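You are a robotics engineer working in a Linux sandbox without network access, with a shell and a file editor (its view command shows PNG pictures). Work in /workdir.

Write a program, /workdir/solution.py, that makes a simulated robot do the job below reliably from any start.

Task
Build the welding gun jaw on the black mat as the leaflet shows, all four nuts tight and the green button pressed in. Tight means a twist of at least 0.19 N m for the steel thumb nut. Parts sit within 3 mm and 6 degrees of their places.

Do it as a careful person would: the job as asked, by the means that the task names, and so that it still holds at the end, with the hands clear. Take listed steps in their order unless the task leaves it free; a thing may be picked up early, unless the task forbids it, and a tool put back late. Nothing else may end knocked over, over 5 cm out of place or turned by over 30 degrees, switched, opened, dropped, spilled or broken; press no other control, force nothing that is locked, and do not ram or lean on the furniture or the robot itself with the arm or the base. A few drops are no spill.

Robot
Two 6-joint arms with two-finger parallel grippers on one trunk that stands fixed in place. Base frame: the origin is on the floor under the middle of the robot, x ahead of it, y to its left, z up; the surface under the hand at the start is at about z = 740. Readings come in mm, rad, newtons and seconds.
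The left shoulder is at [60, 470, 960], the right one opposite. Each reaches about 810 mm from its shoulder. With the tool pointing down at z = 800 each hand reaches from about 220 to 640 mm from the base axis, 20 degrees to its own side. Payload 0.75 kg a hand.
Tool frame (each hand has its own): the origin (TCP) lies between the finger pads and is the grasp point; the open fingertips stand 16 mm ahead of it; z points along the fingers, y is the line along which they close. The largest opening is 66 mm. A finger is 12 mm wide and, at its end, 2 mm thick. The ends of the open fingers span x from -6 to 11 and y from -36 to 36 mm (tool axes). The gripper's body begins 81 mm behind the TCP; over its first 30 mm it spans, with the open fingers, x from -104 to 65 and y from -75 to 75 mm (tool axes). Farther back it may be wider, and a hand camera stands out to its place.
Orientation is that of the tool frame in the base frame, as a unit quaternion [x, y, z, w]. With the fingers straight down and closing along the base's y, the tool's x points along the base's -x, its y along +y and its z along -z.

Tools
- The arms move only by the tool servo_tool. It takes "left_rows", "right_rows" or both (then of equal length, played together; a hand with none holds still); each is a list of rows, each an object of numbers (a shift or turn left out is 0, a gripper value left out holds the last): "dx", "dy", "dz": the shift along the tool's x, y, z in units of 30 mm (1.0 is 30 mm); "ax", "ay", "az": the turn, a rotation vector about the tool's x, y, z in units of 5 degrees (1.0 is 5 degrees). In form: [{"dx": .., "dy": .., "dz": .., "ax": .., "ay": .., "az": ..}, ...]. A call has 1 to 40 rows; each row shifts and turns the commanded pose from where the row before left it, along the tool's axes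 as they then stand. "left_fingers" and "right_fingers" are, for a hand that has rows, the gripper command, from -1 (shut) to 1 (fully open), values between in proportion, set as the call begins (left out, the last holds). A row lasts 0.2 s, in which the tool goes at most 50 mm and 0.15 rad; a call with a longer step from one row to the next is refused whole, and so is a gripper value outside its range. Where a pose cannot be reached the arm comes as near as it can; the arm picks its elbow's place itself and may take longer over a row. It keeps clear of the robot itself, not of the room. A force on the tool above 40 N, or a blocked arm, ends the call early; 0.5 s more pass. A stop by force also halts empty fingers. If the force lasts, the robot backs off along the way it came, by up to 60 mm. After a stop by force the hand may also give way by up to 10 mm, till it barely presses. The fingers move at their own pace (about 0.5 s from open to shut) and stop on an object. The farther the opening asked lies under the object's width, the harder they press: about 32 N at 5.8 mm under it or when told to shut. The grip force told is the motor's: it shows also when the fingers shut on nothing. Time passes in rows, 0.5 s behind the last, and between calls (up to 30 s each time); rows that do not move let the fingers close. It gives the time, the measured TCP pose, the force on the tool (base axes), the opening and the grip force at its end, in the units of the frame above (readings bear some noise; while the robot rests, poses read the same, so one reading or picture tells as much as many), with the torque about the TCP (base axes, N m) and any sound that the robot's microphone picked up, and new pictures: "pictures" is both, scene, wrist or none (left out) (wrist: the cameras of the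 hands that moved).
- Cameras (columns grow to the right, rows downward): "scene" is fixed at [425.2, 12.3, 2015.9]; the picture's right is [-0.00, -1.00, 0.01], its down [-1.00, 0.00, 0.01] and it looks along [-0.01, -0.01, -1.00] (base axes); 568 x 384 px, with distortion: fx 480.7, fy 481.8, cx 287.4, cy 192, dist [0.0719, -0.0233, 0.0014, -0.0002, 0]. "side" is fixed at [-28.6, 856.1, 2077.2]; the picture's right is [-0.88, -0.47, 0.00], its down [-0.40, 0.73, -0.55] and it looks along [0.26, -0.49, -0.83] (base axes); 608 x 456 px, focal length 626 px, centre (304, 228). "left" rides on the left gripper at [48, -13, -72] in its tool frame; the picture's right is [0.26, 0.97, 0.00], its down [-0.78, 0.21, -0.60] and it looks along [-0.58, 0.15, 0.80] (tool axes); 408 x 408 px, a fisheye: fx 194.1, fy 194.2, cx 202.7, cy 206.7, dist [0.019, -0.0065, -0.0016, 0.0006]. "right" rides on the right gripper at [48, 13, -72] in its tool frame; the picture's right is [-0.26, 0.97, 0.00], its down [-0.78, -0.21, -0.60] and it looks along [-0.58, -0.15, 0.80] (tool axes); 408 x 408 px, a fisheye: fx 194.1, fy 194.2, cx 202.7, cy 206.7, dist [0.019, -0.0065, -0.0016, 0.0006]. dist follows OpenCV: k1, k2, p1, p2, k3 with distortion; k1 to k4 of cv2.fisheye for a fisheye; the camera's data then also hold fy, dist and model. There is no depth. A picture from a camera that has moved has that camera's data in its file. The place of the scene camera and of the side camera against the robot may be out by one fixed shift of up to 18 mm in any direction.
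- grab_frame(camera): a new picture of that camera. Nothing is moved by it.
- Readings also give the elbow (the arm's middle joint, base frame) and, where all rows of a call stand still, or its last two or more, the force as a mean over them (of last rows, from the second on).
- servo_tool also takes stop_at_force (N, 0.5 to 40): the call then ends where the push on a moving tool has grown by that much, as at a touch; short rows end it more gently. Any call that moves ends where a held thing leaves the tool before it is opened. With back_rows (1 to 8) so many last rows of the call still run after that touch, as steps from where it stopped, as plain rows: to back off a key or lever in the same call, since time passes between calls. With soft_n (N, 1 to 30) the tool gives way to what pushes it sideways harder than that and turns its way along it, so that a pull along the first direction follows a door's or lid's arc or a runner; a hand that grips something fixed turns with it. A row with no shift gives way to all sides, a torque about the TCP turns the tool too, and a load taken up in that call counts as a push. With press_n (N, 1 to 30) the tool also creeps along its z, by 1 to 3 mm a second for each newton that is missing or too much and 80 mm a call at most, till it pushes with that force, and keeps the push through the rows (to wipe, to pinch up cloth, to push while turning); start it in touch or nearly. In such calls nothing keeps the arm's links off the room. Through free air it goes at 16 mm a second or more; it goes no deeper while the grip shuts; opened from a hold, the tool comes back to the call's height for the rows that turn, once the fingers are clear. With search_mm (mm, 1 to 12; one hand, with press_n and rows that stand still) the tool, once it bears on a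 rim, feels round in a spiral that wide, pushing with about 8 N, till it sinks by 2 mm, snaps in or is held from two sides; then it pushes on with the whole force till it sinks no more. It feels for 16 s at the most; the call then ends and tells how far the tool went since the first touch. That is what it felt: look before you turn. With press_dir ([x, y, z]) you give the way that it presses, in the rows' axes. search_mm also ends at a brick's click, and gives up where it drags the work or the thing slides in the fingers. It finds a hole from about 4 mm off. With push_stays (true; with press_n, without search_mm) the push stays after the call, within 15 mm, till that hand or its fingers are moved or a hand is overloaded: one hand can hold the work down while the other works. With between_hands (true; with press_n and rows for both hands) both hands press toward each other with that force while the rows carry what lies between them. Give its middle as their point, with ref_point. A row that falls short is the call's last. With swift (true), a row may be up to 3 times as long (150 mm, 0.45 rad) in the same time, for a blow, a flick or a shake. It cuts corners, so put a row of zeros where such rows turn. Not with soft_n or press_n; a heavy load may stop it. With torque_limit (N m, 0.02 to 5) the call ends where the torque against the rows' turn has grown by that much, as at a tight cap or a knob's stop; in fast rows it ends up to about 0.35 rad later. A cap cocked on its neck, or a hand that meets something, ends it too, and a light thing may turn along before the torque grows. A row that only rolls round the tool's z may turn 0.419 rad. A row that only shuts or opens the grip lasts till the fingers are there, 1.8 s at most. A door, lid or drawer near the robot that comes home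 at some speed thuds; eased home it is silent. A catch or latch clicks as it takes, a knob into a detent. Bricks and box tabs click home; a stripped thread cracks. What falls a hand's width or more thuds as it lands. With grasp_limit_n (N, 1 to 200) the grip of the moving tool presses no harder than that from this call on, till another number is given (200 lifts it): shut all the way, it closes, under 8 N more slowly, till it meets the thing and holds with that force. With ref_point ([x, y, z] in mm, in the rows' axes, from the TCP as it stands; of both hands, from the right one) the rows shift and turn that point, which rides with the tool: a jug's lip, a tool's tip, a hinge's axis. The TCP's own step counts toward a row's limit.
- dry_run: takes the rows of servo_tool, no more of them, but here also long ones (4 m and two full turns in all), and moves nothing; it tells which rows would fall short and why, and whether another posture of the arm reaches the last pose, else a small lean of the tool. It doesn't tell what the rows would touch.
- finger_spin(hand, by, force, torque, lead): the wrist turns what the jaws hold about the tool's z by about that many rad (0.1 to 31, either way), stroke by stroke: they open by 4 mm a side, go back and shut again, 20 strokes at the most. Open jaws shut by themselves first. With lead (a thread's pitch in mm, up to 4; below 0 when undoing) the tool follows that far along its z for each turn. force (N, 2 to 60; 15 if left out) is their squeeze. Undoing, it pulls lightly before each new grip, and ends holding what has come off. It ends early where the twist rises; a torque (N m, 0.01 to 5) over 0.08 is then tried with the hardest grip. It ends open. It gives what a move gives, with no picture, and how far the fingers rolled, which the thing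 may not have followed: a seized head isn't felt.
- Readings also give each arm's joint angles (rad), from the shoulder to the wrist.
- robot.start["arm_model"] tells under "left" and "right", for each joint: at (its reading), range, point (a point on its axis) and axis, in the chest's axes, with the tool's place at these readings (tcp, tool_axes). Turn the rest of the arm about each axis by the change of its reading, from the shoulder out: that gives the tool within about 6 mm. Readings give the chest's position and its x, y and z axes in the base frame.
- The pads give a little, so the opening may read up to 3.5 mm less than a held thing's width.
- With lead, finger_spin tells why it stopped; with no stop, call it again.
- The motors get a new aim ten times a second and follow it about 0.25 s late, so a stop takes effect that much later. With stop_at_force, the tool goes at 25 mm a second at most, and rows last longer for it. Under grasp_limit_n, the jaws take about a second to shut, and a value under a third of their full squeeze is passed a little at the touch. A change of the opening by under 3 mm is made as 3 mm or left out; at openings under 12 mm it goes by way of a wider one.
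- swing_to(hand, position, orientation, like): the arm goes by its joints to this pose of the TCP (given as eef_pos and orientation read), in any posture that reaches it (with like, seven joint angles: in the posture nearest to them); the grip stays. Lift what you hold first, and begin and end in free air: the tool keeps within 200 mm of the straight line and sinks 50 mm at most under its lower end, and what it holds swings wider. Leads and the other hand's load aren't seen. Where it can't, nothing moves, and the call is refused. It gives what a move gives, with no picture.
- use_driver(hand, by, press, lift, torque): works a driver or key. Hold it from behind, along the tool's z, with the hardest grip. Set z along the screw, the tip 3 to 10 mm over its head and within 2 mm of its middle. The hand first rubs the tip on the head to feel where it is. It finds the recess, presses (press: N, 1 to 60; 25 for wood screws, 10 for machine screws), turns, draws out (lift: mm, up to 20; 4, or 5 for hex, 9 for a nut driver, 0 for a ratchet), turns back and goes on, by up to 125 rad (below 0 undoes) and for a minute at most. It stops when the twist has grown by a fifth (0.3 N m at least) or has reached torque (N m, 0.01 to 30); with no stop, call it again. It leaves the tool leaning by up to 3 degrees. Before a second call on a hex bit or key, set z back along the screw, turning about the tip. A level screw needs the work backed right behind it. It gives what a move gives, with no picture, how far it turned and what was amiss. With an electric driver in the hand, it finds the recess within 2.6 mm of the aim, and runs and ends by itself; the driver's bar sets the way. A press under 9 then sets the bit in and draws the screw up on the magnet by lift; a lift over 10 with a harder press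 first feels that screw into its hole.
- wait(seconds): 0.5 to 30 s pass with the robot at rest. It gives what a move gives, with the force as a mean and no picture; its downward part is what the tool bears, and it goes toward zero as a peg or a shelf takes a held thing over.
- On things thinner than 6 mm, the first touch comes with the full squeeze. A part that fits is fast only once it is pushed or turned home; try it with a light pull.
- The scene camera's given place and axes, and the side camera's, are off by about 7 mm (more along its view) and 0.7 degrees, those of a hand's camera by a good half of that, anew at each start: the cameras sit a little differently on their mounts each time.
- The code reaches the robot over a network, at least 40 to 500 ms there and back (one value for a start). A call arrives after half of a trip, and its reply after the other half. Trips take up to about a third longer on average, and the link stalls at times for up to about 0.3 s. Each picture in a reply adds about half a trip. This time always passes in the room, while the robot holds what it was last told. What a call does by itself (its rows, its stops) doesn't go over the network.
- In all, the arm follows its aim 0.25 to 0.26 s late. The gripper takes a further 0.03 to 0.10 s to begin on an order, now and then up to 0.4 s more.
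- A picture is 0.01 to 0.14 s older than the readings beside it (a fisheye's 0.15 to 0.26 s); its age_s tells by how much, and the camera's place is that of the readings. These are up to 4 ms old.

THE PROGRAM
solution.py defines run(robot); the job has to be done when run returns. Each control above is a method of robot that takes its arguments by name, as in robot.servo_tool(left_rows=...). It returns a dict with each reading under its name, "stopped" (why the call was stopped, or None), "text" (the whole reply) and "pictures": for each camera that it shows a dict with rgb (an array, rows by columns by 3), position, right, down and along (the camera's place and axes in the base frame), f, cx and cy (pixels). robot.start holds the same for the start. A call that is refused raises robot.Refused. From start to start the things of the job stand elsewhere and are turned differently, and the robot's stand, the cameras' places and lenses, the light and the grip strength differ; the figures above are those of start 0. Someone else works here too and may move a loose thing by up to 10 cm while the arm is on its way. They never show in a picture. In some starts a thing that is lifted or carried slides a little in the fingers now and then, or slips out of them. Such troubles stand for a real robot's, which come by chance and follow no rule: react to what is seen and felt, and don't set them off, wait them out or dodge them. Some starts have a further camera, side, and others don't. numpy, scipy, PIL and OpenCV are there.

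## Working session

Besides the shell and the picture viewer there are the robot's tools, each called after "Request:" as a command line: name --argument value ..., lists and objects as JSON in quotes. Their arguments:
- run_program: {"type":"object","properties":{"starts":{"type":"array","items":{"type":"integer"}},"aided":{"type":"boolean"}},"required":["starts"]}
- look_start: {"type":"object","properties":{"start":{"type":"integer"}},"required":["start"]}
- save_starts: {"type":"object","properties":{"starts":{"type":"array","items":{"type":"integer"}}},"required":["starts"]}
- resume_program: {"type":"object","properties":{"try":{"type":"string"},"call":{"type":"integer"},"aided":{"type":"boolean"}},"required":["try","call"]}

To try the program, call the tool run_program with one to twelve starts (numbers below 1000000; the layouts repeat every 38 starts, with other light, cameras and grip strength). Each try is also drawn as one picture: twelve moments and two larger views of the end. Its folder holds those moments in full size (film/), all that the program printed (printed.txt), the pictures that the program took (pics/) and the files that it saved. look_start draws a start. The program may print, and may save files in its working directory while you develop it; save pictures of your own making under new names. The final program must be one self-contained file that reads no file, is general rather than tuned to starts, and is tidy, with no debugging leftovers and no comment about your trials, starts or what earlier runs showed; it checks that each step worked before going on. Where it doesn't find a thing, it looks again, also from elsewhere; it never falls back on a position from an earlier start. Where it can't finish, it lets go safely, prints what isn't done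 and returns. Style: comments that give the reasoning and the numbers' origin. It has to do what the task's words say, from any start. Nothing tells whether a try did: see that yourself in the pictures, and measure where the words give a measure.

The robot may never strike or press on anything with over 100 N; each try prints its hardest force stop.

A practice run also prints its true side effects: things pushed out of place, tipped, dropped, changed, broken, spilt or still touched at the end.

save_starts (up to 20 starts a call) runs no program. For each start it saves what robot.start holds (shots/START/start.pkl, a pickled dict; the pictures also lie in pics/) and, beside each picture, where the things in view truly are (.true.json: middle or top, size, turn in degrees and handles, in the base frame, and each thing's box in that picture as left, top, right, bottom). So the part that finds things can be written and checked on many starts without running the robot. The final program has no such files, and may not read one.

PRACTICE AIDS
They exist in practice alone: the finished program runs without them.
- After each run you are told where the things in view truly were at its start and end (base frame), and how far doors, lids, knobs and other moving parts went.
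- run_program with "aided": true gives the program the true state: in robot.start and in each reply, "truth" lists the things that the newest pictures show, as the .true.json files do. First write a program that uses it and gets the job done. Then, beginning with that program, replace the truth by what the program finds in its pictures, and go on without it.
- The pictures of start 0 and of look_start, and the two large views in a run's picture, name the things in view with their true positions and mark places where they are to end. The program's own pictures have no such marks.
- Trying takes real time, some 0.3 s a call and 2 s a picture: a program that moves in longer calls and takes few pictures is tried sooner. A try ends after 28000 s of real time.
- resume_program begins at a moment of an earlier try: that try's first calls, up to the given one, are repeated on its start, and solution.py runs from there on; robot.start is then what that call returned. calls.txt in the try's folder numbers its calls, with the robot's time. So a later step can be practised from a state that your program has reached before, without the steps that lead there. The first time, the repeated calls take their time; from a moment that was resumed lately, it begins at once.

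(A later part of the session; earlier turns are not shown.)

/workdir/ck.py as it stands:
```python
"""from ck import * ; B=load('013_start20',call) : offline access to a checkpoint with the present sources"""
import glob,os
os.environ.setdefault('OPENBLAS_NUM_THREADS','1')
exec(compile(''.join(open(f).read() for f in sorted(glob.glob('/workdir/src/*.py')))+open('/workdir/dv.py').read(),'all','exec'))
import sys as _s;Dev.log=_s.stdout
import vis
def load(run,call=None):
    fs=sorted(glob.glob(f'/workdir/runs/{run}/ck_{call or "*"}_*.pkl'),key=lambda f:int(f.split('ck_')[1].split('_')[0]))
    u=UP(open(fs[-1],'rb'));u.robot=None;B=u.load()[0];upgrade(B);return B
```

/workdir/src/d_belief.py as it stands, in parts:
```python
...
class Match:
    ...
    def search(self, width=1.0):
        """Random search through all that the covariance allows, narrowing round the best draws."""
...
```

Request:
resume_program --try "047_start10" --call 541

```text
start 10: the program ran to its end; ended at 2034 s after 16 calls; force stops 0; side effects: none; picture: runs/055_start10/film.png
truly, at the start (base frame, mm): brown insulating strip middle [239.0, -368.0, 755.0], turned -89.0 degrees; white insulating sleeve middle [245.0, 130.0, 755.0], turned -31.0 degrees; white thrust washer middle [530.0, 337.0, 769.0], turned -90.0 degrees; brown insulating washer middle [530.0, 187.0, 768.0], turned -90.0 degrees; brown insulating strip middle [297.0, -367.0, 755.0], turned -89.0 degrees; white insulating sleeve middle [299.0, 302.0, 761.0], turned -109.0 degrees; white thrust washer middle [530.0, 262.0, 769.0], turned -90.0 degrees; brown insulating washer middle [475.0, 187.0, 768.0], turned -90.0 degrees; straight copper arm middle [317.0, -96.0, 749.0], turned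 -95.0 degrees; brass pivot bush middle [507.0, 140.0, 755.0], turned -38.0 degrees; hooked copper arm middle [280.0, 257.0, 749.0], turned -90.0 degrees; small air cylinder middle [373.0, -398.0, 754.0], turned -83.0 degrees; steel link pin middle [284.0, 420.0, 751.0], turned 101.0 degrees; black spacer middle [594.0, 166.0, 749.0], turned 43.0 degrees; blue handle plate middle [549.0, -383.0, 760.0], turned 83.0 degrees; green trigger button middle [589.0, 318.0, 749.0], turned 168.0 degrees
truly, at the end (base frame, mm): brown insulating washer middle [375.0, -19.0, 792.0], turned -129.0 degrees; brown insulating washer middle [389.0, 74.0, 791.0], turned -130.0 degrees; straight copper arm middle [378.0, -52.0, 766.0], turned -98.0 degrees; hooked copper arm middle [437.0, -92.0, 766.0], turned -98.0 degrees; small air cylinder middle [479.0, 5.0, 765.0], turned -99.0 degrees; steel link pin middle [470.0, -57.0, 769.0], turned 138.0 degrees; blue handle plate middle [430.0, 7.0, 801.0], turned -98.0 degrees; green trigger button middle [589.0, 318.0, 749.0], turned 168.0 degrees; steel thumb nut middle [499.0, 406.0, 748.0], turned -136.0 degrees; steel thumb nut middle [398.0, 451.0, 748.0], turned -14.0 degrees; steel thumb nut middle [389.0, 75.0, 802.0], turned 122.0 degrees; steel thumb nut middle [346.0, 357.0, 766.0], turned -5.0 degrees; blue stud plate middle [431.0, 6.0, 775.0], turned -98.0 degrees; grey parts board middle [455.0, 262.0, 754.0], turned -90.0 degrees; grey strip rest middle [267.0, -367.0, 746.0], turned -89.0 degrees; leaflet middle [749.0, -64.0, 873.0], turned -88.0 degrees
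```

```bash
cd /workdir; for r in 054 055; do grep -v "o[0-9]* l\|TRUE" runs/${r}_start10/log.txt | cut -c1-200 | head -22; done
```

```text
[541 0s] restored /workdir/runs/047_start10/ck_541_1993.8.pkl 0.02800000000000001
[541 0s]   stroke left lean 1 arc 322 cpu0.3
[541 0s] VARIANT for k in range(3): quick(3,10,40)
[547 2007s]    foot 1.5 miss [-19.7  12.2  -2.1] base [386.6  72.2] -96.8
[550 2011s] Q 3 10 40 
 [[  0.19  19.     2.09  -4.6  -16.8   -8.23 -12.2   12.     6.7 ]
 [  0.06  18.9    1.4   -5.67 -18.32  -9.26  -6.9    6.9    4.1 ]
 [  0.08  18.7    1.48  -6.02 -18.71  -9.7   -0.5   -1.4    6.5 ]]
[557 2040s]    foot 1.5 miss [-27.9  26.4  -0.7] base [405.1  82.2] -104.8
[560 2044s] Q 3 10 40 
 [[  0.19   0.     4.11  -9.41 -12.45  -6.38 -10.9   18.3   15.1 ]
 [  0.14   0.     3.82 -10.44 -12.5   -6.21  -1.7    9.6   12.1 ]
 [  0.14   0.     3.03  -9.91 -13.17  -6.27  -4.8   12.3   10.9 ]]
[561 2050s]    track thumb nut 0.00
[564 2054s]   TROUBLE the base plate is not where it was
[564 2054s] Traceback (most recent call last):
  File "solution.py", line 3199, in run
    try: main(robot)
         ~~~~^^^^^^^
  File "solution.py", line 3279, in main
    say('VARIANT',Q[0]);exec(Q[0])
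                        ~~~~^^^^^^
[541 0s] restored /workdir/runs/047_start10/ck_541_1993.8.pkl 0.02800000000000001
[541 0s]   stroke left lean 1 arc 322 cpu0.3
[541 0s] VARIANT for k in range(3): quick(2,8.5,25)
[545 2003s]    foot 1.3 miss [ 0.5  1.  -0.8] base [386.6  72.1] -96.8
[548 2009s] Q 2 8.5 25 
 [[  0.06  23.7   -0.6   -0.81  -8.98  -0.06  -7.8    8.1    1.  ]
 [  0.07  23.7   -0.95  -2.13  -7.65   1.29   7.2   -8.5   -1.8 ]
 [  0.08  23.7   -1.73  -1.34  -7.26   2.06   7.   -10.    -1.8 ]]
[549 2014s]    foot 1.5 miss [ 0.2 -0.1 -0.3] base [388.   72.6] -97.4
[552 2020s] Q 2 8.5 25 
 [[  0.06  23.7   -0.9   -1.05  -7.85   1.15  -1.5    3.     3.7 ]
 [  0.07  23.7   -1.89  -1.7   -7.24   2.08   5.4   -8.1   -0.4 ]
 [  0.12  23.7   -3.35  -1.63  -8.98   1.15   7.3  -10.    -2.2 ]]
[553 2025s]    foot 1.3 miss [-0.2  0.1  1. ] base [389.3  73.1] -97.9
[556 2032s] Q 2 8.5 25 
 [[ 0.08 23.7  -2.52 -1.16 -6.77  2.77 -6.6   7.7   1.  ]
 [ 0.08 23.7  -3.72 -0.79 -6.32  3.72  7.9  -9.4  -0.4 ]
 [ 0.07 23.7  -5.07 -0.98 -6.53  4.08  6.5  -8.9  -1.2 ]]
```

```bash
cd /workdir; for s in 1 4 10 21 19; do echo == $s; awk '/SEAT 19/{exit} /TIGHT/{n++} n>=4{print}' runs/047_start$s/log.txt | grep -h "made\|TIGHT\|stroke" | sed 's/ F\[.*//; s/^\[[0-9]* [0-9]*s\] *//; s/cpu.*//; s/made //' | tr '\n' ' ' | sed 's/stroke/\n/g' | cut -c1-420; echo; done; for s in 1 4 10; do grep -h "TIGHT" runs/047_start$s/log.txt | sed 's/.*TIGHT//' | tr '\n' ';'; echo; done
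```

```text
== 1
TIGHT 0.24 foot 1.6 
 left lean 1 arc 322  38 M[0.12, 0.05, 0.18, 0.2, 0.13] 38 M[0.12, 0.0, 0.1, 0.21, 0.09] 38 M[0.13, 0.08, 0.1, 0.22, 0.17] TIGHT 0.22 foot 0.4 
 left lean 1 arc 322  38 M[0.1, -0.01, 0.13, 0.23, 0.14] TIGHT 0.24 foot 0.9 
 right lean 15 arc 172  45 M[0.17, 0.13, 0.04, 0.17, 0.25, 0.14] TIGHT 0.25 foot 1.5 
 left lean 1 arc 322  38 M[0.12, 0.23, 0.23, 0.22, 0.13] TIGHT 0.24 foot 0.9 

== 4
TIGHT 0.23 foot 0.6 
 right lean 10 arc 150  22 M[0.22, 0.2, 0.13] TIGHT 0.25 foot 0.9 
 right lean 1 arc 322  30 M[-0.03, 0.19, 0.21, 0.1] TIGHT 0.21 foot 0.6 
 right lean 15 arc 172  37 M[0.17, 0.13, 0.04, 0.21, 0.29] TIGHT 0.29 foot 1.3 
 right lean 30 arc 90  22 M[0.1, 0.25, 0.19] TIGHT 0.25 foot 0.8 

== 10
TIGHT 0.23 foot 2.6 
 left lean 1 arc 322  45 M[0.19, 0.1, 0.02, -0.04, 0.19, 0.17] 45 M[0.11, 0.13, 0.06, -0.03, 0.13, 0.12] 45 M[0.1, 0.14, 0.06, 0.03, 0.15, 0.15] 45 M[0.06, 0.13, 0.1, 0.02, 0.07, 0.15] 45 M[0.07, 0.18, 0.08, 0.03, 0.09, 0.17] 45 M[0.07, 0.13, 0.11, -0.01, 0.04, 0.2] 45 M[-0.01, 0.16, 0.06, 0.04, 0.0, 0.21] 23 M[0.02, 0.22, 0.12] TIGHT 0.22 foot 0.5 
 left lean 1 arc 322  45 M[0.17, 0.11, 0.01, 0.1, 0.15, 0.08] 45 M[0.19, 0.09, -0.02, 0.12, 0.18, 0.11] 45 M[0.17, 0.07, 0.0, 0.05, 0.2, 0.09] 45 M[0.16, 0.07, 0.02, 0.12, 0.11, 0.12] 45 M[0.17, 0.06, 0.03, 0.13, 0.19, 0.13] 45 M[0.14, 0.06, 0.03, 0.04, 0.13, 0.06] 45 M[0.14, 0.08, 0.0, 0.11, 0.11, 0.1] 45 M[0.15, 0.08, -0.05, 0.08, 0.15, 0.1] 45 M[0.15, 0.11, 0.01, 0.13, 0.19, 0.07] 15 M[0.21, 0.09] TIGHT 0.21 foot 
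 right lean 15 arc 172  22 M[0.21, 0.25, 0.15] 22 M[0.05, 0.23, 0.16] TIGHT 0.25 foot 1.6 
 left lean 1 arc 322  45 M[0.12, 0.05, 0.1, 0.11, 0.04, 0.07] 38 M[0.04, 0.07, 0.09, 0.23, 0.1] 15 M[0.22, 0.12] TIGHT 0.23 foot 1.3 

== 21
TIGHT 0.29 foot 2.2 
 left lean 1 arc 322  30 M[0.19, 0.08, 0.16, 0.31] TIGHT 0.37 foot 0.9 
 left lean 1 arc 322  23 M[0.11, 0.12, 0.37] TIGHT 0.37 foot 0.8 
 left lean 1 arc 97  23 M[0.03, 0.13, 0.29] TIGHT 0.38 foot 1.1 
 left lean 1 arc 322  7 M[0.32] TIGHT 0.32 foot 1.9 

== 19
TIGHT 0.30 foot 1.2 
 left lean 1 arc 322  45 M[0.03, 0.1, 0.18, 0.08, 0.12, 0.28] TIGHT 0.30 foot 0.6 
 left lean 1 arc 322  15 M[0.28, 0.32] TIGHT 0.36 foot 0.7 
 left lean 1 arc 97  7 M[0.29] TIGHT 0.34 foot 1.1 
 left lean 1 arc 322  7 M[0.29] TIGHT 0.30 foot 1.1 

 0.23 foot 0.7; 0.24 foot 0.6; 0.24 foot 1.8; 0.24 foot 1.6; 0.22 foot 0.4; 0.24 foot 0.9; 0.25 foot 1.5; 0.24 foot 0.9;
 0.25 foot 1.3; 0.21 foot 0.7; 0.21 foot 1.5; 0.23 foot 0.6; 0.25 foot 0.9; 0.21 foot 0.6; 0.29 foot 1.3; 0.25 foot 0.8;
 0.22 foot 0.7; 0.15 foot 0.5; 0.29 foot 1.6; 0.23 foot 2.6; 0.22 foot 0.5; 0.21 foot 1.1; 0.25 foot 1.6; 0.23 foot 1.3;
```

```bash
cd /workdir
grep -n "SEAT 9" runs/047_start9/log.txt; awk '/SEAT 9/{f=1} f' runs/047_start9/log.txt | grep -v "cpu0\.[0-9]$" | cut -c1-190 | head -70
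```

```text
480:[272 875s] SEAT 9 air cylinder wall 966 cpu 95
[272 875s] SEAT 9 air cylinder wall 966 cpu 95
[273 878s]    REPLY servo_tool None stops so far: 1, the hardest at 40 N
[274 882s]    REPLY servo_tool None stops so far: 1, the hardest at 40 N
[274 882s]   SQUARE True lever [119.63  99.74  20.38] yaw 0.1 cyl -87.1
[274 882s]     TRUE hooked copper arm [153.   68.9  20.9] yaw -78.0 tilt 5 foot/top [ 0.7 42.7]
[275 887s]    REPLY servo_tool None stops so far: 1, the hardest at 40 N
[276 890s]    REPLY servo_tool None stops so far: 1, the hardest at 40 N
[277 899s]    REPLY servo_tool None stops so far: 1, the hardest at 40 N
[278 901s]    REPLY servo_tool None stops so far: 1, the hardest at 40 N
[279 903s]    REPLY servo_tool None stops so far: 1, the hardest at 40 N
[279 903s]   hold w25.4 mid [-4.94 -0.   12.52]
[279 903s]   lift strain 7.8 loads 7.8 at [ 469. -368.  767.]
[280 905s]    REPLY servo_tool None stops so far: 1, the hardest at 40 N
[281 911s]    REPLY servo_tool None stops so far: 1, the hardest at 40 N
[282 913s]    REPLY servo_tool None stops so far: 1, the hardest at 40 N
[282 913s]    track air cylinder 0.70
[282 913s]      gate 57.0 h 70.9 miss [ 0.8  -1.37 -2.8  -0.   -0.41]
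[283 916s]    REPLY servo_tool None stops so far: 1, the hardest at 40 N
[283 916s]      gate 57.0 h 57.8 miss [ 0.42 -1.53 -0.29  0.15 -0.14]
[284 918s]    REPLY servo_tool None stops so far: 1, the hardest at 40 N
[284 918s]    track air cylinder 0.70
[284 918s]      gate 57.0 h 54.1 miss [ 0.02 -0.16  0.12  0.39  0.43]
[285 921s]    REPLY servo_tool None stops so far: 1, the hardest at 40 N
[285 921s]      gate 57.0 h 41.4 miss [-0.07 -0.38  0.38  0.18  0.64]
[286 923s]    REPLY servo_tool None stops so far: 1, the hardest at 40 N
[286 923s]    track air cylinder 0.61
[286 923s]      gate 57.0 h 40.1 miss [-0.89 -0.77  0.33  4.79  2.2 ]
[286 923s]      wobble
[287 928s]    REPLY servo_tool None stops so far: 1, the hardest at 40 N
[287 928s]      gate 57.0 h 41.8 miss [-0.51 -0.54  0.47  8.26  0.89]
[288 930s]    REPLY servo_tool None stops so far: 1, the hardest at 40 N
[288 930s]      gate 57.0 h 41.3 miss [-0.61 -0.52  0.75  9.5   1.52]
[288 930s]      wobble
[289 935s]    REPLY servo_tool None stops so far: 1, the hardest at 40 N
[289 935s]      gate 57.0 h 41.1 miss [-0.66 -0.51  0.81  8.56  0.94]
[290 938s]    REPLY servo_tool None stops so far: 1, the hardest at 40 N
[291 940s]    REPLY servo_tool None stops so far: 1, the hardest at 40 N
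[291 940s]    track air cylinder 0.00
[292 945s]    REPLY servo_tool None stops so far: 1, the hardest at 40 N
[293 949s]    REPLY servo_tool None stops so far: 1, the hardest at 40 N
[293 949s]    track air cylinder 0.00
[293 949s]   TROUBLE the air cylinder does not sit right
[294 950s]    REPLY servo_tool None stops so far: 1, the hardest at 40 N
[295 952s]    REPLY servo_tool None stops so far: 1, the hardest at 40 N
[296 953s]    REPLY swing_to None stops so far: 1, the hardest at 40 N
[297 955s]    REPLY servo_tool None stops so far: 1, the hardest at 40 N
[298 957s]    REPLY servo_tool None stops so far: 1, the hardest at 40 N
[299 961s]    REPLY servo_tool None stops so far: 1, the hardest at 40 N
[300 964s]    REPLY servo_tool None stops so far: 1, the hardest at 40 N
[301 968s]    REPLY servo_tool None stops so far: 1, the hardest at 40 N
[301 968s]   SQUARE True lever [118.78 100.17  20.61] yaw 0.7 cyl -79.3
[301 968s]     TRUE hooked copper arm [151.8  69.6  21. ] yaw -78.0 tilt 5 foot/top [ 0.7 42.7]
[301 968s]     TRUE small air cylinder [51.1 97.  46.1] yaw -78.0 tilt 8 foot/top [21.7 70.7]
[302 971s]    REPLY servo_tool None stops so far: 1, the hardest at 40 N
[303 975s]    REPLY servo_tool None stops so far: 1, the hardest at 40 N
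[303 975s]    track air cylinder 0.00
[303 975s]   SEARCH air cylinder [ 562.53 -117.49  755.  ]
[304 978s]    REPLY servo_tool None stops so far: 1, the hardest at 40 N
[305 982s]    REPLY servo_tool None stops so far: 1, the hardest at 40 N
[306 984s]    REPLY servo_tool None stops so far: 1, the hardest at 40 N
[307 987s]    REPLY servo_tool None stops so far: 1, the hardest at 40 N
[308 991s]    REPLY servo_tool None stops so far: 1, the hardest at 40 N
[309 999s]    REPLY servo_tool None stops so far: 1, the hardest at 40 N
[310 1000s]    REPLY swing_to None stops so far: 1, the hardest at 40 N
[311 1002s]    REPLY servo_tool None stops so far: 1, the hardest at 40 N
[312 1006s]    REPLY servo_tool None stops so far: 1, the hardest at 40 N
[313 1010s]    REPLY servo_tool None stops so far: 1, the hardest at 40 N
[314 1014s]    REPLY servo_tool None stops so far: 1, the hardest at 40 N
[315 1019s]    REPLY servo_tool None stops so far: 1, the hardest at 40 N
[316 1021s]    REPLY servo_tool None stops so far: 1, the hardest at 40 N
```

```bash
cd /workdir; sed -n 1,281p src/h_planner.py
```

```text
# ----------------------------------------------------------------------------------------------
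# Planning: where the gripper has room, how to hold a part, and how to get it from here to there
# ----------------------------------------------------------------------------------------------
def draw_heights(heights, corner, shape, T):
    """Raises a map of 1 mm cells to the upper side of a shape."""
    for piece in shape.pieces:
        if piece.planes is not None:
            cloud = apply(T, np.vstack([piece.skin[:, :3], piece.creases[:, :3], getattr(piece, "corners", piece.skin[:, :3])]))
            low, high = (np.clip(np.rint(end[:2] - corner).astype(int) + pad, 0, heights.shape) for end, pad in ((cloud.min(0), -5), (cloud.max(0), 6)))
            x, y = np.ogrid[low[0]:high[0], low[1]:high[1]]
            top, bottom = np.inf, -np.inf
            for plane in piece.planes:
                n = T[:3, :3] @ plane[:3]
                level = (plane[3] + n @ T[:3, 3] - n[0] * (x + corner[0]) - n[1] * (y + corner[1])) / (n[2] if abs(n[2]) > 1e-4 else 1e-4)
                top, bottom = (np.minimum(top, level), bottom) if n[2] > -1e-4 else (top, np.maximum(bottom, level))
            cells = heights[low[0]:high[0], low[1]:high[1]]
            np.maximum(cells, np.where(top > bottom, top, 0), out=cells)


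class Ground:
    """The height of everything on the bench. Hands come and go straight up and down, so this is all that they can meet."""
    CORNER, SIZE = np.array([100.0, -750]), (850, 1550)

    def __init__(self, things):
        self.heights = np.full(self.SIZE, TABLE, np.float32)
        for shape, T in [(PLATFORM, np.eye(4))] + [(thing.shape, thing.T) for thing in things]:
            draw_heights(self.heights, self.CORNER, shape, T)
        self.grown = {0: self.heights}

    @classmethod
    def cells(cls, points):
        return np.clip(np.rint(points[:, :2] - cls.CORNER).astype(np.int32), 0, np.int32(cls.SIZE) - 1)

    def under(self, points, margin):
        """The greatest height within margin (mm) of each point."""
        if margin not in self.grown:
            self.grown[margin] = cv2.dilate(self.heights, cv2.getStructuringElement(cv2.MORPH_ELLIPSE if margin < 9 else cv2.MORPH_RECT, (2 * margin + 1,) * 2))
        return self.grown[margin][tuple(self.cells(points).T)]

    def wants(self, arm, T, openings):
        """The gripper's points at T, and how much higher each would have to be to clear the ground."""
        blade = FINGERS[1].cloud[FINGERS[1].cloud[:, 2] > -25]
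        blades = apply(T, np.vstack([(blade + Y * opening / 2) * (1, side, 1) for opening in openings for side in (1, -1)]))
        rest = np.vstack([apply(U, shape.cloud) for shape, U in arm.pieces(max(openings))])
        rest = apply(T, rest[rest[:, 2] <= -25])
        # The blades are placed by sight to a millimetre or two; the rest of the gripper is known less well.
        points = np.vstack([blades, rest])
        return points, np.maximum(np.r_[self.under(blades, 2) + 0.8, self.under(rest, 7) + 5] - points[:, 2], arm.barred(T, points))

    def rise(self, arm, T):
        """How much higher than T the hand, with what it holds, has to be to travel safely."""
        points = apply(T, np.vstack([apply(U, shape.cloud[::3]) for shape, U in arm.pieces(OPEN) + arm.pieces(OPEN / 3)[:2]]))
        wanted = np.maximum(self.under(points, 13) + 18 - points[:, 2], arm.barred(T, points) + 5)
        if arm.held:  # it may swing between the pads; this allows for 20 degrees
            points = apply(T @ arm.held.local, arm.held.shape.cloud[::2])
            wanted = np.r_[wanted, self.under(points, 13) + 14 + 0.35 * norm(points - T[:3, 3]) - points[:, 2]]
        return wanted.max()

    def route(self, arm, T):
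        """Joint readings that take the hand up, across by its joints, and down to T."""
        lifts = np.maximum([self.rise(arm, U) for U in (arm.T, T)], 0.0)
        if arm.held and norm((T - arm.T)[:2, 3]) > 60:  # a load is carried above the tallest thing, known or not
            lifts = np.maximum(lifts, [TABLE + 85 - apply(U @ arm.held.local, arm.held.shape.cloud)[:, 2].min() for U in (arm.T, T)])
        for _ in range(12):
            ends = [arm.within_reach(shifted(U, Z * lift)) for U, lift in zip((arm.T, T), lifts)]
            first, last = (arm.tool.readings_for(end) for end in ends)
            shares = np.linspace(0, 1, int((abs(last - first) * (2, 2, 2, 1, 1, 1)).max() / 0.125) + 2)
            across = first + shares[:, None] * (last - first)
            wanted = max(self.rise(arm, arm.tool.truly(q)) for q in across)
            if wanted < 3:
                down = [arm.tool.readings_for(arm.within_reach(shifted(T, Z * lift))) for lift in np.linspace(lifts[1], 0, int(lifts[1] / 25) + 2)]
                return arm.line(ends[0], step=25) + list(across[1:]) + down[1:]
            heights = np.array([end[2, 3] for end in ends])
            lifts += np.maximum(heights.min() + min(wanted, 40) + 3 - heights, 0)
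        raise Trouble("no way is clear for the hand")


def grips_of(kind, pinches=None):
    """Every way to hold a kind of thing: the tool's pose in the thing's frame, the width, and a cost."""
    pinches = pinches or kind.grips
    if kind.profile:
        z0, z1, width = max(kind.profile, key=lambda step: step[2])
        heights = [(z1 - 8, 0), ((z0 + z1) / 2, 0.06), (z1 - 3.5, 0.3)] if z1 - z0 > 15 else [((z0 + z1) / 2, 0)]
        # Beside a wall or at the end of the reach, the pads may only get at the very end of a part.
        pinches = [pinch(Z * z, width, cost) for z, cost in heights + [(z0 - 1, 1), (z1 + 1, 1)] * (z1 - z0 > 10)]

    def sound(T, width):
        """Whether 3 mm of a turned part's flank lie between the pads, or the fingers are clear of another part's other pieces."""
        if kind.profile:
            x, _, z = apply(inverse(T), np.outer(np.arange(z0 + 0.25, z1, 0.5), Z)).T
            return np.sum((z < TIP_Z - 0.5) & (abs(x - PAD_X) < 5 + 0.2 * (TIP_Z - z))) >= 5
        return not kind.shape.sunk(apply(T, np.vstack([FINGERS[s].cloud[::2] + s * Y * (width / 2 + 2) for s in (1, -1)])), -1.2).any()

    found = []
    for place, width, cost in pinches:
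        for lean in np.arange(-180, 180, 7.5) if kind.profile else np.arange(-52.5, 53, 7.5):
            for turn in (0,) if kind.profile else (0, np.pi):
                for depth in (9, 6.5, 4, 2, 0.7)[::1 + (cost >= 1)]:  # how far the fingertips reach past the point
                    T = place @ pose(R=rot(Y * lean * DEG) @ DOWN @ rot(Z * turn)) @ pose((-PAD_X, 0, depth - TIP_Z))
                    if sound(T, width):
                        found.append((T, width, cost + 0.25 * (1 - depth / 9) ** 2 + 0.2 * (depth < 1)))
    return dict(zip(("T", "width", "cost"), map(np.array, zip(*found))))


def along_pads(T):
    """The way up from a grip along the pads' faces; it is plumb unless the closing axis slopes."""
    return unit(Z - T[2, 1] * T[:3, 1])


def look_alikes(kind, T):
    """The poses in which a thing takes up the same room as at T, including any flipped over."""
    if not kind.profile:
        return np.array([T, T @ flat_pose(0, 0, 0, np.pi)] if kind.two_faced else [T])
    axis = T[:3, 2]
    if abs(axis[2]) < 0.95:  # a lying part is taken with the fingers level, or nearly
        side = unit(np.cross(Z, axis))
        T, turns = pose(T[:3, 3], np.c_[np.cross(side, axis), side, axis]), np.add.outer((0, 180), (0, 12, -12, 24, -24)).ravel()
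    else:
        turns = range(0, 360, 15)
    flips = [np.eye(4), pose(Z * kind.height, rot(Y * np.pi))][:1 + kind.two_faced]
    return np.array([T @ flip @ flat_pose(0, 0, 0, turn * DEG) for flip in flips for turn in turns])


class Stop:
    """One pose of a part on its way, with the cost of each grip there.

    lift: how far the part has to move straight up or down here. drop: how far above it may be let go.
    fussy: the part is to be fitted here, which wants a firm grip and an upright tool.
    """

    def __init__(self, kind, T, lift=30, drop=0, fussy=False, cost=0.0):
        self.T, self.poses, self.lift, self.drop, self.fussy, self.cost = T, look_alikes(kind, T), lift, drop, fussy, cost
        self.mass = kind.mass

    def rate(self, arms, grips, grace=0):
        """Costs by arm, grip and look-alike, from the joints' ranges alone; grace (mm and degrees) eases the limits."""
        self.arms, self.grips, self.grace, self.checked = arms, grips, grace, {}
        self.tools = self.poses @ grips["T"][:, None]
        lifted = self.tools + np.outer(np.r_[Z * self.lift, 0], (0, 0, 0, 1))
        lean = np.arccos(np.clip(-self.tools[..., 2, 2], -1, 1))
        costs = []
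        for arm in arms:
            slack = np.minimum(arm.tool.slack(self.tools), arm.tool.slack(lifted))
            cost = self.cost + (1.5 if self.fussy else 0.25) * (lean / (45 * DEG)) ** 2 + 0.3 * np.exp(-np.maximum(slack, 0) / (7 * DEG))
            cost += 0.02 * abs(arm.tool.solve(self.tools)[..., 5])
            cost += (0.8 if self.fussy else 0.4) * np.maximum(arm.tool.strain(self.tools, self.mass) - HEAVY, 0)
            for T in arm.tried:  # what has failed once is better done from another side, by 25 degrees or more
                cosine = ((self.tools[..., :3, :3] * T[:3, :3]).sum((-2, -1)) - 1) / 2
                cost += 0.6 * (norm(self.tools[..., :3, 3] - T[:3, 3]) < 40) * np.exp(10 * (cosine - 1))
            cost[self.fussy & (grips["cost"] >= 1)] = np.inf
            costs.append(np.where((slack > (1.5 - grace) * DEG) & (lean < (56 + 2 * grace) * DEG), cost, np.inf))
        self.costs = np.array(costs)
        self.best = self.costs.min(-1)

    def check(self, a, g, judge):
        """Finds the best look-alike for which arm a with grip g truly has room."""
        if (a, g) in self.checked:
            return False
        best = (np.inf, None)
        for k in np.argsort(self.costs[a, g]):
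            if self.costs[a, g, k] >= best[0]:
                break
            extra, choice = judge(self.arms[a], self.tools[g, k], self.grips["width"][g], self.drop + self.grace)
            if self.costs[a, g, k] + extra < best[0]:
                best = (self.costs[a, g, k] + extra, dict(choice, tool=self.tools[g, k], part=self.poses[k], twin=inverse(self.T) @ self.poses[k]))
        self.best[a, g], self.checked[a, g] = best
        return True


class Planner:
    """Plans for one part in the scene as it now is."""
    GRIPS = {}

    def __init__(self, scene, arms, thing, stuck=()):
        """stuck: what has to count as fixed, besides the large things and the work."""
        self.scene, self.arms, self.thing, self.kind = scene, arms, thing, thing.kind
        others = [other for other in scene.things if other is not thing and other not in stuck]
        self.loose = [other for other in others if other.kind in SMALL and not other.built]
        self.ground, self.fixed = Ground([*others, *stuck]), Ground([*(other for other in others if other not in self.loose), *stuck])

    @classmethod
    def grips(cls, kind):
        if kind not in cls.GRIPS:
            cls.GRIPS[kind] = grips_of(kind)
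        return cls.GRIPS[kind]

    def judge(self, arm, T, width, drop):
        """The cost of the gripper's surroundings at T, with the opening, the rise and the small parts to clear away first."""
        best = (np.inf, {})
        for cost, opening in ((0, min(width + 16, OPEN)), (0.15, width + 7)):
            if self.fixed.wants(arm, T, (width, opening))[1].max() <= drop:
                points, wanted = self.ground.wants(arm, T, (width, opening))
                hits = points[wanted > drop, :2]
                blockers = {min(self.loose, key=lambda other: norm(other.middle[:2] - hit) - other.shape.radius) for hit in hits[::1 + len(hits) // 8]}
                rise = float(np.clip(wanted.max(), 0, drop))
                cost += 1.5 * len(blockers) + 0.025 * rise
                if cost < best[0]:
                    best = (cost, dict(opening=opening, rise=rise, blockers=blockers))
                if best[0] < 0.15:
                    break
        return best

    def riders(self, T):
        """The loose small parts that are on, in or under the way of this part at pose T."""
        heights = np.zeros(Ground.SIZE, np.float32)
        draw_heights(heights, Ground.CORNER, self.kind.shape, T)
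        cloud = apply(T, self.kind.shape.cloud)
        found = []
        for other in self.loose:
            covered = heights[tuple(Ground.cells(other.cloud).T)] > 0
            beneath = cloud[norm(cloud[:, :2] - other.middle[:2]) < other.shape.radius + 3, 2].min(initial=np.inf)
            if covered.mean() > 0.1 and other.cloud[:, 2].max() > beneath - 2:
                found.append(other)
        return found

    def can_lift(self, grace):
        return self.plan([Stop(self.kind, self.thing.T)], grace=grace) is not None

    def spots(self, near):
        """Stops on the bench not far from near: for each way to lie, the best for each arm and for a change of arms.

        A small part goes on bare wood, where it shows well. If room is short, a large one may lie partly on the mat or jut over the edge.
        """
        kind, small = self.kind, self.kind in SMALL
        bench = cv2.fillConvexPoly(np.zeros(Ground.SIZE, np.uint8), np.rint(self.scene.bench[:, 1::-1] - Ground.CORNER[::-1]).astype(np.int32), 1)
        heights = np.maximum(self.ground.heights, Ground(self.scene.ghosts * small).heights)
        inland, wood, level = (cv2.distanceTransform(np.uint8(area), cv2.DIST_L2, 5) for area in (bench, heights < TABLE + 0.5, heights < TABLE + 3))
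        wood = np.minimum(wood, inland)
        room = wood if small else level
        cells = np.argwhere((np.minimum(room, inland - 20 * (not small)) > 26)[::10, ::10]) * 10
        places = cells + Ground.CORNER
        reach = np.array([norm(places - arm.tool.shoulder[:2]) for arm in self.arms])
        awkward = np.maximum(reach - 540, 0) + 2 * np.maximum(340 - reach, 0) + np.maximum(290 - places[:, 0], 0)
        roomy = np.minimum(wood[tuple(cells.T)], 75) - 0.08 * norm(places - near[:2])
        # The cylinder is laid on its foot, or on the side that it lies on or the next.
        rests = [R for k, R in enumerate(kind.rests) if k == 0 or R[2] @ self.thing.T[2, :3] > 0.9 or self.thing.T[2, 2] < -0.9] if kind is CYLINDER else kind.rests[:3]
        stops = []
        for R in rests:
            upright = kind.profile and abs(R[2, 2]) > 0.99
            for yaw in (0,) if upright else np.arange(0, 180 if kind.two_faced else 360, 22.5) * DEG:
                T = kind.resting(rot(Z * yaw) @ R, 0, 0, TABLE)
                T = shifted(T, -apply(T, kind.centre) * (1, 1, 0))
                outline = apply(T, kind.shape.cloud[::1 + len(kind.shape.cloud) // 150])[:, :2]
                under = tuple(np.moveaxis(Ground.cells((places[:, None] + outline).reshape(-1, 2)).reshape(len(places), -1, 2), -1, 0))
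                clear = room[under].min(1)
                worth = np.where(clear > 12, roomy + np.minimum(clear, 30) - 40 * (wood[under] == 0).mean(1), -np.inf)
                for best in {np.argmax(worth - cost) for cost in (*awkward, awkward.max(0))}:
                    if clear[best] > 12:
                        lies = self.ground.under(places[best] + outline, 0).max() - TABLE
                        stops.append(Stop(kind, shifted(T, np.r_[places[best], lies]), cost=0.002 * (105 - worth[best])))
        return stops

    def plan(self, goals, between=(), grips=None, arms=None, grace=0):
        """The first leg (arm, grip, start, end, cost of all legs) of the cheapest way to one of goals, or None.

        arms, if given, have the grips already. Only the stops on the way that looks cheapest are checked for room, until one holds.
        """
        held, arms, grips = arms is not None, arms or self.arms, grips or self.grips(self.kind)
        stops = [Stop(self.kind, self.thing.T, drop=0.8)] + list(goals) + list(between)  # the part's height is known no better
        for stop in stops:
            stop.rate(arms, grips, grace)
        if held:
            stops[0].best[:], stops[0].checked = 0, dict.fromkeys(np.ndindex(stops[0].best.shape), {})
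        while True:
            table = np.array([stop.best.ravel() for stop in stops])
            spent, ways = np.r_[0, np.full(len(stops) - 1, np.inf)], [[] for _ in stops]
            for _ in range(4):
                sources = (spent[:, None] + table).argmin(0)
                totals = (spent[:, None] + table).min(0) + np.tile(grips["cost"], len(arms)) + 1 + table
                better = [(k, totals[k].argmin()) for k in range(1, len(stops)) if totals[k].min() < spent[k] - 1e-9]
                for k, total, way in [(k, totals[k, c], ways[sources[c]] + [(sources[c], k, *divmod(c, len(grips["cost"])))]) for k, c in better]:
                    spent[k], ways[k] = total, way
            goal = 1 + spent[1:1 + len(goals)].argmin() if goals else 0
            if not ways[goal]:
                return None
            if not any(stops[k].check(a, g, self.judge) for *ends, a, g in ways[goal] for k in ends):
                _, end, a, g = ways[goal][0]
                return {"arm": arms[a], "width": grips["width"][g], "seen at": stops[0].T, "start": stops[0].checked[a, g],
                        "stop": stops[end], "end": stops[end].checked[a, g], "cost": spent[goal]}
```

```bash
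cd /workdir; grep -h "REPLY" runs/047_start28/log.txt | grep -v " None " | cut -c1-260 | head; grep -h "snap" runs/047_*/log.txt | cut -c1-150 | sed 's/^\[[^]]*\]//' | sort | uniq -c | sort -rn | head -5; python3 - <<'E'
import glob,re,collections
import numpy as np
H=collections.defaultdict(list);W=collections.Counter()
for f in sorted(glob.glob('runs/04[3-7]_*/log.txt')):
    seat=None;last=None;wob=0;gate=None
    for l in open(f):
        m=re.search(r'SEAT (\d+) (.*?) wall',l)
        if m: seat=(int(m.group(1)),m.group(2))
        m=re.search(r'gate ([\d.]+) h ([-\d.]+) miss \[(.*)\]',l)
        if m: last=(float(m.group(2)),round(np.hypot(*np.array(m.group(3).split(),float)[2:4])));gate=float(m.group(1))
        if 'wobble' in l and last and last[0]>gate-4: wob+=1
        if 'RESULT' in l and last: H[seat].append(last);W[wob]+=1;last=None;wob=0
        if 'TROUBLE' in l:
            if last and 'sit right' in l: print(f,seat,last)
            if 'go on' in l: W['fail']+=1
            last=None;wob=0
for k in sorted(H): print(k,sorted(H[k])[-4:],len(H[k]))
print(W)
E
```

```text
[331 1018s]    REPLY servo_tool stopped in row 5 (left hand): the arm was blocked; the commanded pose is now the measured one stops so far: 1 | stopped in row 5 (left hand): the arm was blocked; the commanded pose is now the measured one
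[334 1022s]    REPLY servo_tool stopped in row 8 (left hand): the arm was blocked; the commanded pose is now the measured one stops so far: 2 | stopped in row 8 (left hand): the arm was blocked; the commanded pose is now the measured one
[354 1086s]    REPLY servo_tool stopped in row 6 (left hand): the arm was blocked; the commanded pose is now the measured one stops so far: 3 | stopped in row 6 (left hand): the arm was blocked; the commanded pose is now the measured one
[357 1091s]    REPLY servo_tool stopped in row 12 (left hand): the arm was blocked; the commanded pose is now the measured one stops so far: 4 | stopped in row 12 (left hand): the arm was blocked; the commanded pose is now the measured one
[377 1160s]    REPLY servo_tool stopped in row 7 (left hand): the arm was blocked; the commanded pose is now the measured one stops so far: 5 | stopped in row 7 (left hand): the arm was blocked; the commanded pose is now the measured one
[380 1165s]    REPLY servo_tool stopped in row 11 (left hand): the arm was blocked; the commanded pose is now the measured one stops so far: 6 | stopped in row 11 (left hand): the arm was blocked; the commanded pose is now the measured one
[400 1236s]    REPLY servo_tool stopped in row 7 (left hand): the arm was blocked; the commanded pose is now the measured one stops so far: 7 | stopped in row 7 (left hand): the arm was blocked; the commanded pose is now the measured one
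[533 1637s]    REPLY servo_tool stopped in row 5 (left hand): the torque grew by the amount asked; the commanded pose is now the measured one stops so far: 7 | stopped in row 5 (left hand): the torque grew by the amount asked; the commanded pose is now the mea
     10     REPLY servo_tool None heard: snap
      1     REPLY servo_tool None heard: snap | stops so far: 7
runs/047_start9/log.txt (9, 'air cylinder') (41.1, 9)
(0, 'brass bush') [(8.7, 2), (8.8, 1), (9.1, 1), (9.3, 1)] 17
(1, 'white sleeve') [(9.4, 0), (9.4, 0), (9.4, 0), (10.0, 1)] 17
(2, 'white sleeve') [(9.4, 1), (9.5, 1), (9.5, 2), (9.6, 1)] 16
(3, 'white washer') [(11.8, 1), (12.6, 1), (13.0, 0), (13.0, 0)] 15
(4, 'brown strip') [(12.3, 0), (12.7, 1), (13.0, 2), (14.6, 0)] 15
(5, 'straight arm') [(15.5, 1), (16.0, 0), (16.0, 6), (16.7, 4)] 15
(6, 'hooked arm') [(15.1, 0), (15.4, 0), (15.6, 0), (15.7, 0)] 15
(7, 'white washer') [(32.6, 1), (33.3, 0), (33.6, 0), (34.3, 1)] 15
(8, 'brown strip') [(33.0, 1), (33.4, 0), (35.9, 0), (37.0, 1)] 15
(9, 'air cylinder') [(10.0, 1), (10.9, 1), (11.4, 0), (11.8, 1)] 14
(10, 'black spacer') [(21.3, 2), (21.6, 2), (21.8, 1), (22.1, 2)] 14
(11, 'link pin') [(17.6, 0), (17.6, 0), (17.8, 0), (17.8, 1)] 16
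(12, 'handle plate') [(39.1, 0), (39.2, 1), (39.5, 0), (40.8, 2)] 15
(13, 'brown washer') [(51.2, 0), (51.4, 0), (53.4, 1), (54.6, 1)] 14
(14, 'brown washer') [(49.8, 1), (50.7, 0), (51.0, 1), (51.6, 1)] 14
(15, 'thumb nut') [(60.0, 2), (60.1, 1), (60.2, 2), (60.4, 2)] 11
(16, 'thumb nut') [(59.3, 1), (59.5, 0), (59.5, 1), (59.7, 0)] 11
(17, 'thumb nut') [(54.7, 0), (54.7, 0), (54.7, 1), (55.0, 1)] 11
(18, 'thumb nut') [(55.0, 3), (55.1, 0), (55.3, 0), (55.3, 1)] 11
(19, 'green button') [(42.9, 0), (42.9, 0), (43.1, 1), (43.6, 1)] 11
Counter({0: 231, 1: 44, 'fail': 6, 2: 4, 5: 1, 4: 1, 3: 1})
```

```bash
cd /workdir; for s in 3 32 37; do awk '/SEAT 19/{f=1} f' runs/047_start$s/log.txt | grep -v "o[0-9]* [lr] \|None stops so far: [0-9]*, the hardest at 40 N$" | grep -v "gate\|plan\|confirm" | cut -c1-170 | head -24; echo; done
```

```text
[752 2371s] SEAT 19 green button wall 3073 cpu 123
[757 2385s]   hold w18.4 mid [ 3.17  0.02 13.43]
[761 2396s]      wobble
[764 2404s] SEAT 19 green button wall 3135 cpu 124
[765 2405s]   RESULT [ 0.43 -0.03 -0.83] z 42.2 tilt 0.7 base [365.75 206.26] -91.1
[765 2405s]     TRUE green trigger button [ 52.5 102.2  49.9] yaw 26.0 tilt 0 foot/top [40.7 60.7]
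[769 2414s]    REPLY servo_tool None heard: snap
[771 2417s]   TROUBLE the button has not gone in
[777 2428s]   WORK at [365.8 206.7] -91.1 cpu0.2
[777 2428s] SEAT 19 green button wall 3168 cpu 125
[778 2430s]   RESULT [ 0.47  0.56 -3.32] z 39.7 tilt 1.6 base [365.78 206.62] -91.1
[778 2430s]     TRUE green trigger button [ 52.9 102.2  48.8] yaw 26.0 tilt 0 foot/top [39.7 58.7]
[784 2444s]    REPLY servo_tool stopped in row 7 (left hand): the force on the tool passed its limit at 40 N (the readings are from after the stop); the commanded pose is
[786 2446s] SLIDE [ 31.15 -35.38   0.36   0.16   0.18   1.93]
[802 2476s]   slide True [-1.    0.99  0.02  0.06  0.09 -0.14]
[804 2482s] DONE [] cpu 126.351528149

[759 2236s] SEAT 19 green button wall 2900 cpu 121
[764 2252s]   hold w18.4 mid [ 5.44  0.02 15.29]
[770 2267s] SEAT 19 green button wall 2943 cpu 122
[771 2268s]   RESULT [ 0.29 -0.24 -1.23] z 41.8 tilt 0.8 base [418.6  165.71] -91.7
[771 2268s]     TRUE green trigger button [50.1 92.8 50.2] yaw -42.0 tilt 0 foot/top [40.7 60.7]
[775 2276s]    REPLY servo_tool None heard: snap
[777 2279s]   TROUBLE the button has not gone in
[783 2290s]   WORK at [418.5 166. ] -91.8 cpu0.3
[783 2290s] SEAT 19 green button wall 2973 cpu 123
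[784 2292s]   RESULT [ 0.31  0.31 -3.19] z 39.8 tilt 2.1 base [418.46 165.91] -91.8
[784 2292s]     TRUE green trigger button [50.2 93.1 49. ] yaw -42.0 tilt 0 foot/top [39.7 58.7]
[792 2309s] SLIDE [ 38.02 -45.94   0.37   0.21  -0.07   1.74]
[810 2345s]   slide True [-1.12 -1.51  0.    0.1  -0.01  0.63]
[812 2352s] DONE [] cpu 124.467063427

[658 1991s] SEAT 19 green button wall 2634 cpu 119
[664 2006s]   hold w18.2 mid [ 2.07  0.01 13.4 ]
[670 2019s] SEAT 19 green button wall 2670 cpu 120
[671 2020s]   RESULT [ 0.12 -0.27 -1.48] z 41.5 tilt 0.8 base [406.72 229.74] -92.9
[671 2020s]     TRUE green trigger button [53.2 92.1 50.3] yaw -129.0 tilt 0 foot/top [41.7 60.7]
[674 2026s]    REPLY servo_tool None heard: snap
[679 2036s]   TROUBLE the button has not gone in
[685 2048s]   WORK at [406.9 229.6] -93.0 cpu0.2
[685 2048s] SEAT 19 green button wall 2715 cpu 121
[686 2049s]   RESULT [ 0.2   0.24 -2.76] z 40.2 tilt 1.8 base [406.85 229.59] -93.0
[686 2049s]     TRUE green trigger button [52.9 92.1 49.2] yaw -129.0 tilt 0 foot/top [39.7 58.7]
[694 2065s] SLIDE [-0.11 -7.02  0.66  0.02  0.25  3.32]
[713 2096s]   slide False [ 9.04 -1.01  0.05 -0.1   0.17 -3.47]
[713 2096s] SLIDE [ 9.04 -1.01  0.05 -0.1   0.17 -3.47]
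[732 2130s]   slide False [ 0.63 -2.96  0.19 -0.03  0.2   0.75]
[732 2130s] SLIDE [ 0.63 -2.96  0.19 -0.03  0.2   0.75]
[751 2161s]   slide True [-0.36 -0.98  0.14 -0.09  0.15  0.46]
[753 2167s] DONE [] cpu 125.592294406
```

```bash
cd /workdir; awk '/SEAT 12/{f=1} /SEAT 13/{exit} f' runs/047_start28/log.txt | grep -v "None stops so far" | grep "plan\|lift\|REPLY\|TROUBLE\|hold\|SEARCH\|BRING\|RESULT" | cut -c1-170 | head -50; cat t67.py | head -20
```

```text
[312 965s]   plan right g0 cost 3.99 tilt 30 q6 54 open 35 rise 0.0  -> GOAL [369. 162. 781.] tilt 30 q6 133 open 35 rise 0.0  cpu0.0
[312 965s]   plan right g0 cost 3.65 tilt 0 q6 70 open 35 rise 0.0  -> spot [ 214. -132.  740.] tilt 0 q6 100 open 35 rise 0.0  cpu0.1
[315 971s]   hold w19.6 mid [ 1.49  3.21 12.85]
[315 971s]   lift strain 11.4 loads 11.3 at [ 573. -347.  772.]
[316 974s]   plan right g4 cost 1.11  -> GOAL [ 214. -132.  740.] tilt 0 q6 99 open 37 rise 0.0  cpu0.0
[322 991s]   plan left g0 cost 2.41 tilt 23 q6 -33 open 35 rise 0.0  -> GOAL [369. 162. 781.] tilt 23 q6 69 open 35 rise 0.0  cpu0.0
[322 991s]   plan left g0 cost 2.41 tilt 23 q6 -33 open 35 rise 0.0  -> GOAL [369. 162. 781.] tilt 23 q6 69 open 35 rise 0.0  cpu0.1
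[328 1011s]   hold w19.6 mid [ 0.75  3.2  14.56]
[328 1011s]   lift strain 13.2 loads 13.2 at [ 289. -138.  773.]
[330 1016s]   plan left g4 cost 1.34  -> GOAL [369. 162. 781.] tilt 20 q6 66 open 37 rise 0.0  cpu0.0
[331 1018s]    REPLY servo_tool stopped in row 5 (left hand): the arm was blocked; the commanded pose is now the measured one stops so far: 1 | stopped in row 5 (left han
[331 1018s]   TROUBLE the left hand was stopped: stopped in row 5 (left hand): the arm was blocked; the commanded pose is now the measured one
[332 1019s]   lift strain 11.6 loads 11.6 at [260. -65. 804.]
[334 1022s]    REPLY servo_tool stopped in row 8 (left hand): the arm was blocked; the commanded pose is now the measured one stops so far: 2 | stopped in row 8 (left han
[334 1022s]   TROUBLE the left hand was stopped: stopped in row 8 (left hand): the arm was blocked; the commanded pose is now the measured one
[341 1035s]   SEARCH handle plate [261.1  -57.56 755.  ]
[348 1070s]   plan NONE cpu2.5
[348 1070s]   plan left g0 cost 1.67 tilt 7 q6 -29 open 35 rise 0.0  -> GOAL [369. 162. 781.] tilt 0 q6 44 open 35 rise 0.0  cpu0.1
[351 1080s]   hold w19.6 mid [ 0.26  3.19 11.32]
[351 1080s]   lift strain 12.5 loads 12.5 at [263. -65. 778.]
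[353 1084s]   plan left g4 cost 1.05  -> GOAL [369. 162. 781.] tilt 5 q6 42 open 37 rise 0.0  cpu0.0
[354 1086s]    REPLY servo_tool stopped in row 6 (left hand): the arm was blocked; the commanded pose is now the measured one stops so far: 3 | stopped in row 6 (left han
[354 1086s]   TROUBLE the left hand was stopped: stopped in row 6 (left hand): the arm was blocked; the commanded pose is now the measured one
[355 1087s]   lift strain 11.6 loads 11.6 at [262. -19. 822.]
[357 1091s]    REPLY servo_tool stopped in row 12 (left hand): the arm was blocked; the commanded pose is now the measured one stops so far: 4 | stopped in row 12 (left h
[357 1091s]   TROUBLE the left hand was stopped: stopped in row 12 (left hand): the arm was blocked; the commanded pose is now the measured one
[364 1105s]   SEARCH handle plate [264.   -11.53 755.  ]
[371 1140s]   plan NONE cpu2.6
[371 1140s]   plan NONE cpu5.0
[371 1140s]   plan left g0 cost 1.18 tilt 9 q6 -29 open 35 rise 0.0  -> GOAL [369. 162. 781.] tilt 0 q6 44 open 35 rise 0.0  cpu0.0
[375 1156s]   hold w19.6 mid [-0.91  3.19 12.39]
[375 1156s]   lift strain 11.6 loads 11.6 at [266. -21. 781.]
[376 1158s]   plan left g4 cost 1.05  -> GOAL [369. 162. 781.] tilt 5 q6 42 open 37 rise 0.0  cpu0.0
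[377 1160s]    REPLY servo_tool stopped in row 7 (left hand): the arm was blocked; the commanded pose is now the measured one stops so far: 5 | stopped in row 7 (left han
[377 1160s]   TROUBLE the left hand was stopped: stopped in row 7 (left hand): the arm was blocked; the commanded pose is now the measured one
[378 1161s]   lift strain 11.6 loads 11.6 at [264. -16. 832.]
[380 1165s]    REPLY servo_tool stopped in row 11 (left hand): the arm was blocked; the commanded pose is now the measured one stops so far: 6 | stopped in row 11 (left h
[380 1165s]   TROUBLE the left hand was stopped: stopped in row 11 (left hand): the arm was blocked; the commanded pose is now the measured one
[381 1166s]    REPLY servo_tool None heard: thud | stops so far: 6
[387 1178s]   SEARCH handle plate [268.46  -9.03 755.  ]
[394 1214s]   plan NONE cpu2.7
[394 1214s]   plan NONE cpu5.2
[394 1214s]   plan left g0 cost 1.18 tilt 9 q6 154 open 35 rise 0.0  -> GOAL [369. 162. 782.] tilt 1 q6 -135 open 35 rise 0.0  cpu0.0
[398 1232s]   hold w19.6 mid [ 4.57 -3.21 16.22]
[398 1232s]   lift strain 11.3 loads 11.3 at [260. -11. 785.]
[399 1234s]   plan left g4 cost 1.11  -> GOAL [369. 162. 782.] tilt 8 q6 -139 open 37 rise 0.0  cpu0.0
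[400 1236s]    REPLY servo_tool stopped in row 7 (left hand): the arm was blocked; the commanded pose is now the measured one stops so far: 7 | stopped in row 7 (left han
[400 1236s]   TROUBLE the left hand was stopped: stopped in row 7 (left hand): the arm was blocked; the commanded pose is now the measured one
[401 1237s]   lift strain 11.3 loads 11.3 at [259.  -6. 839.]
[403 1242s]   plan left g4 cost 1.28  -> GOAL [508. 613. 740.] tilt 33 q6 -110 open 37 rise 0.0  cpu0.1
from ck import *
import sys
M=pickle.load(open(f'runs/{sys.argv[1]}/moves.pkl','rb'))
a,b=map(int,sys.argv[2:4])
B=load(sys.argv[1],int(sys.argv[4]))
for m in M:
    if a<=m['call']<=b:
        arm=B.arms[m['side']=='right'];t=arm.tool;t.payload=KINDS[m['held']].mass if m['held'] else 0
        print(m['call'],m['side'],m['held'],len(m['path']),'end q',(m['q']/DEG).round(1),t.chain(m['q'])[0][:3,3].round(),'load',t.loads(m['q']).round(1),'F',m['f'])
```

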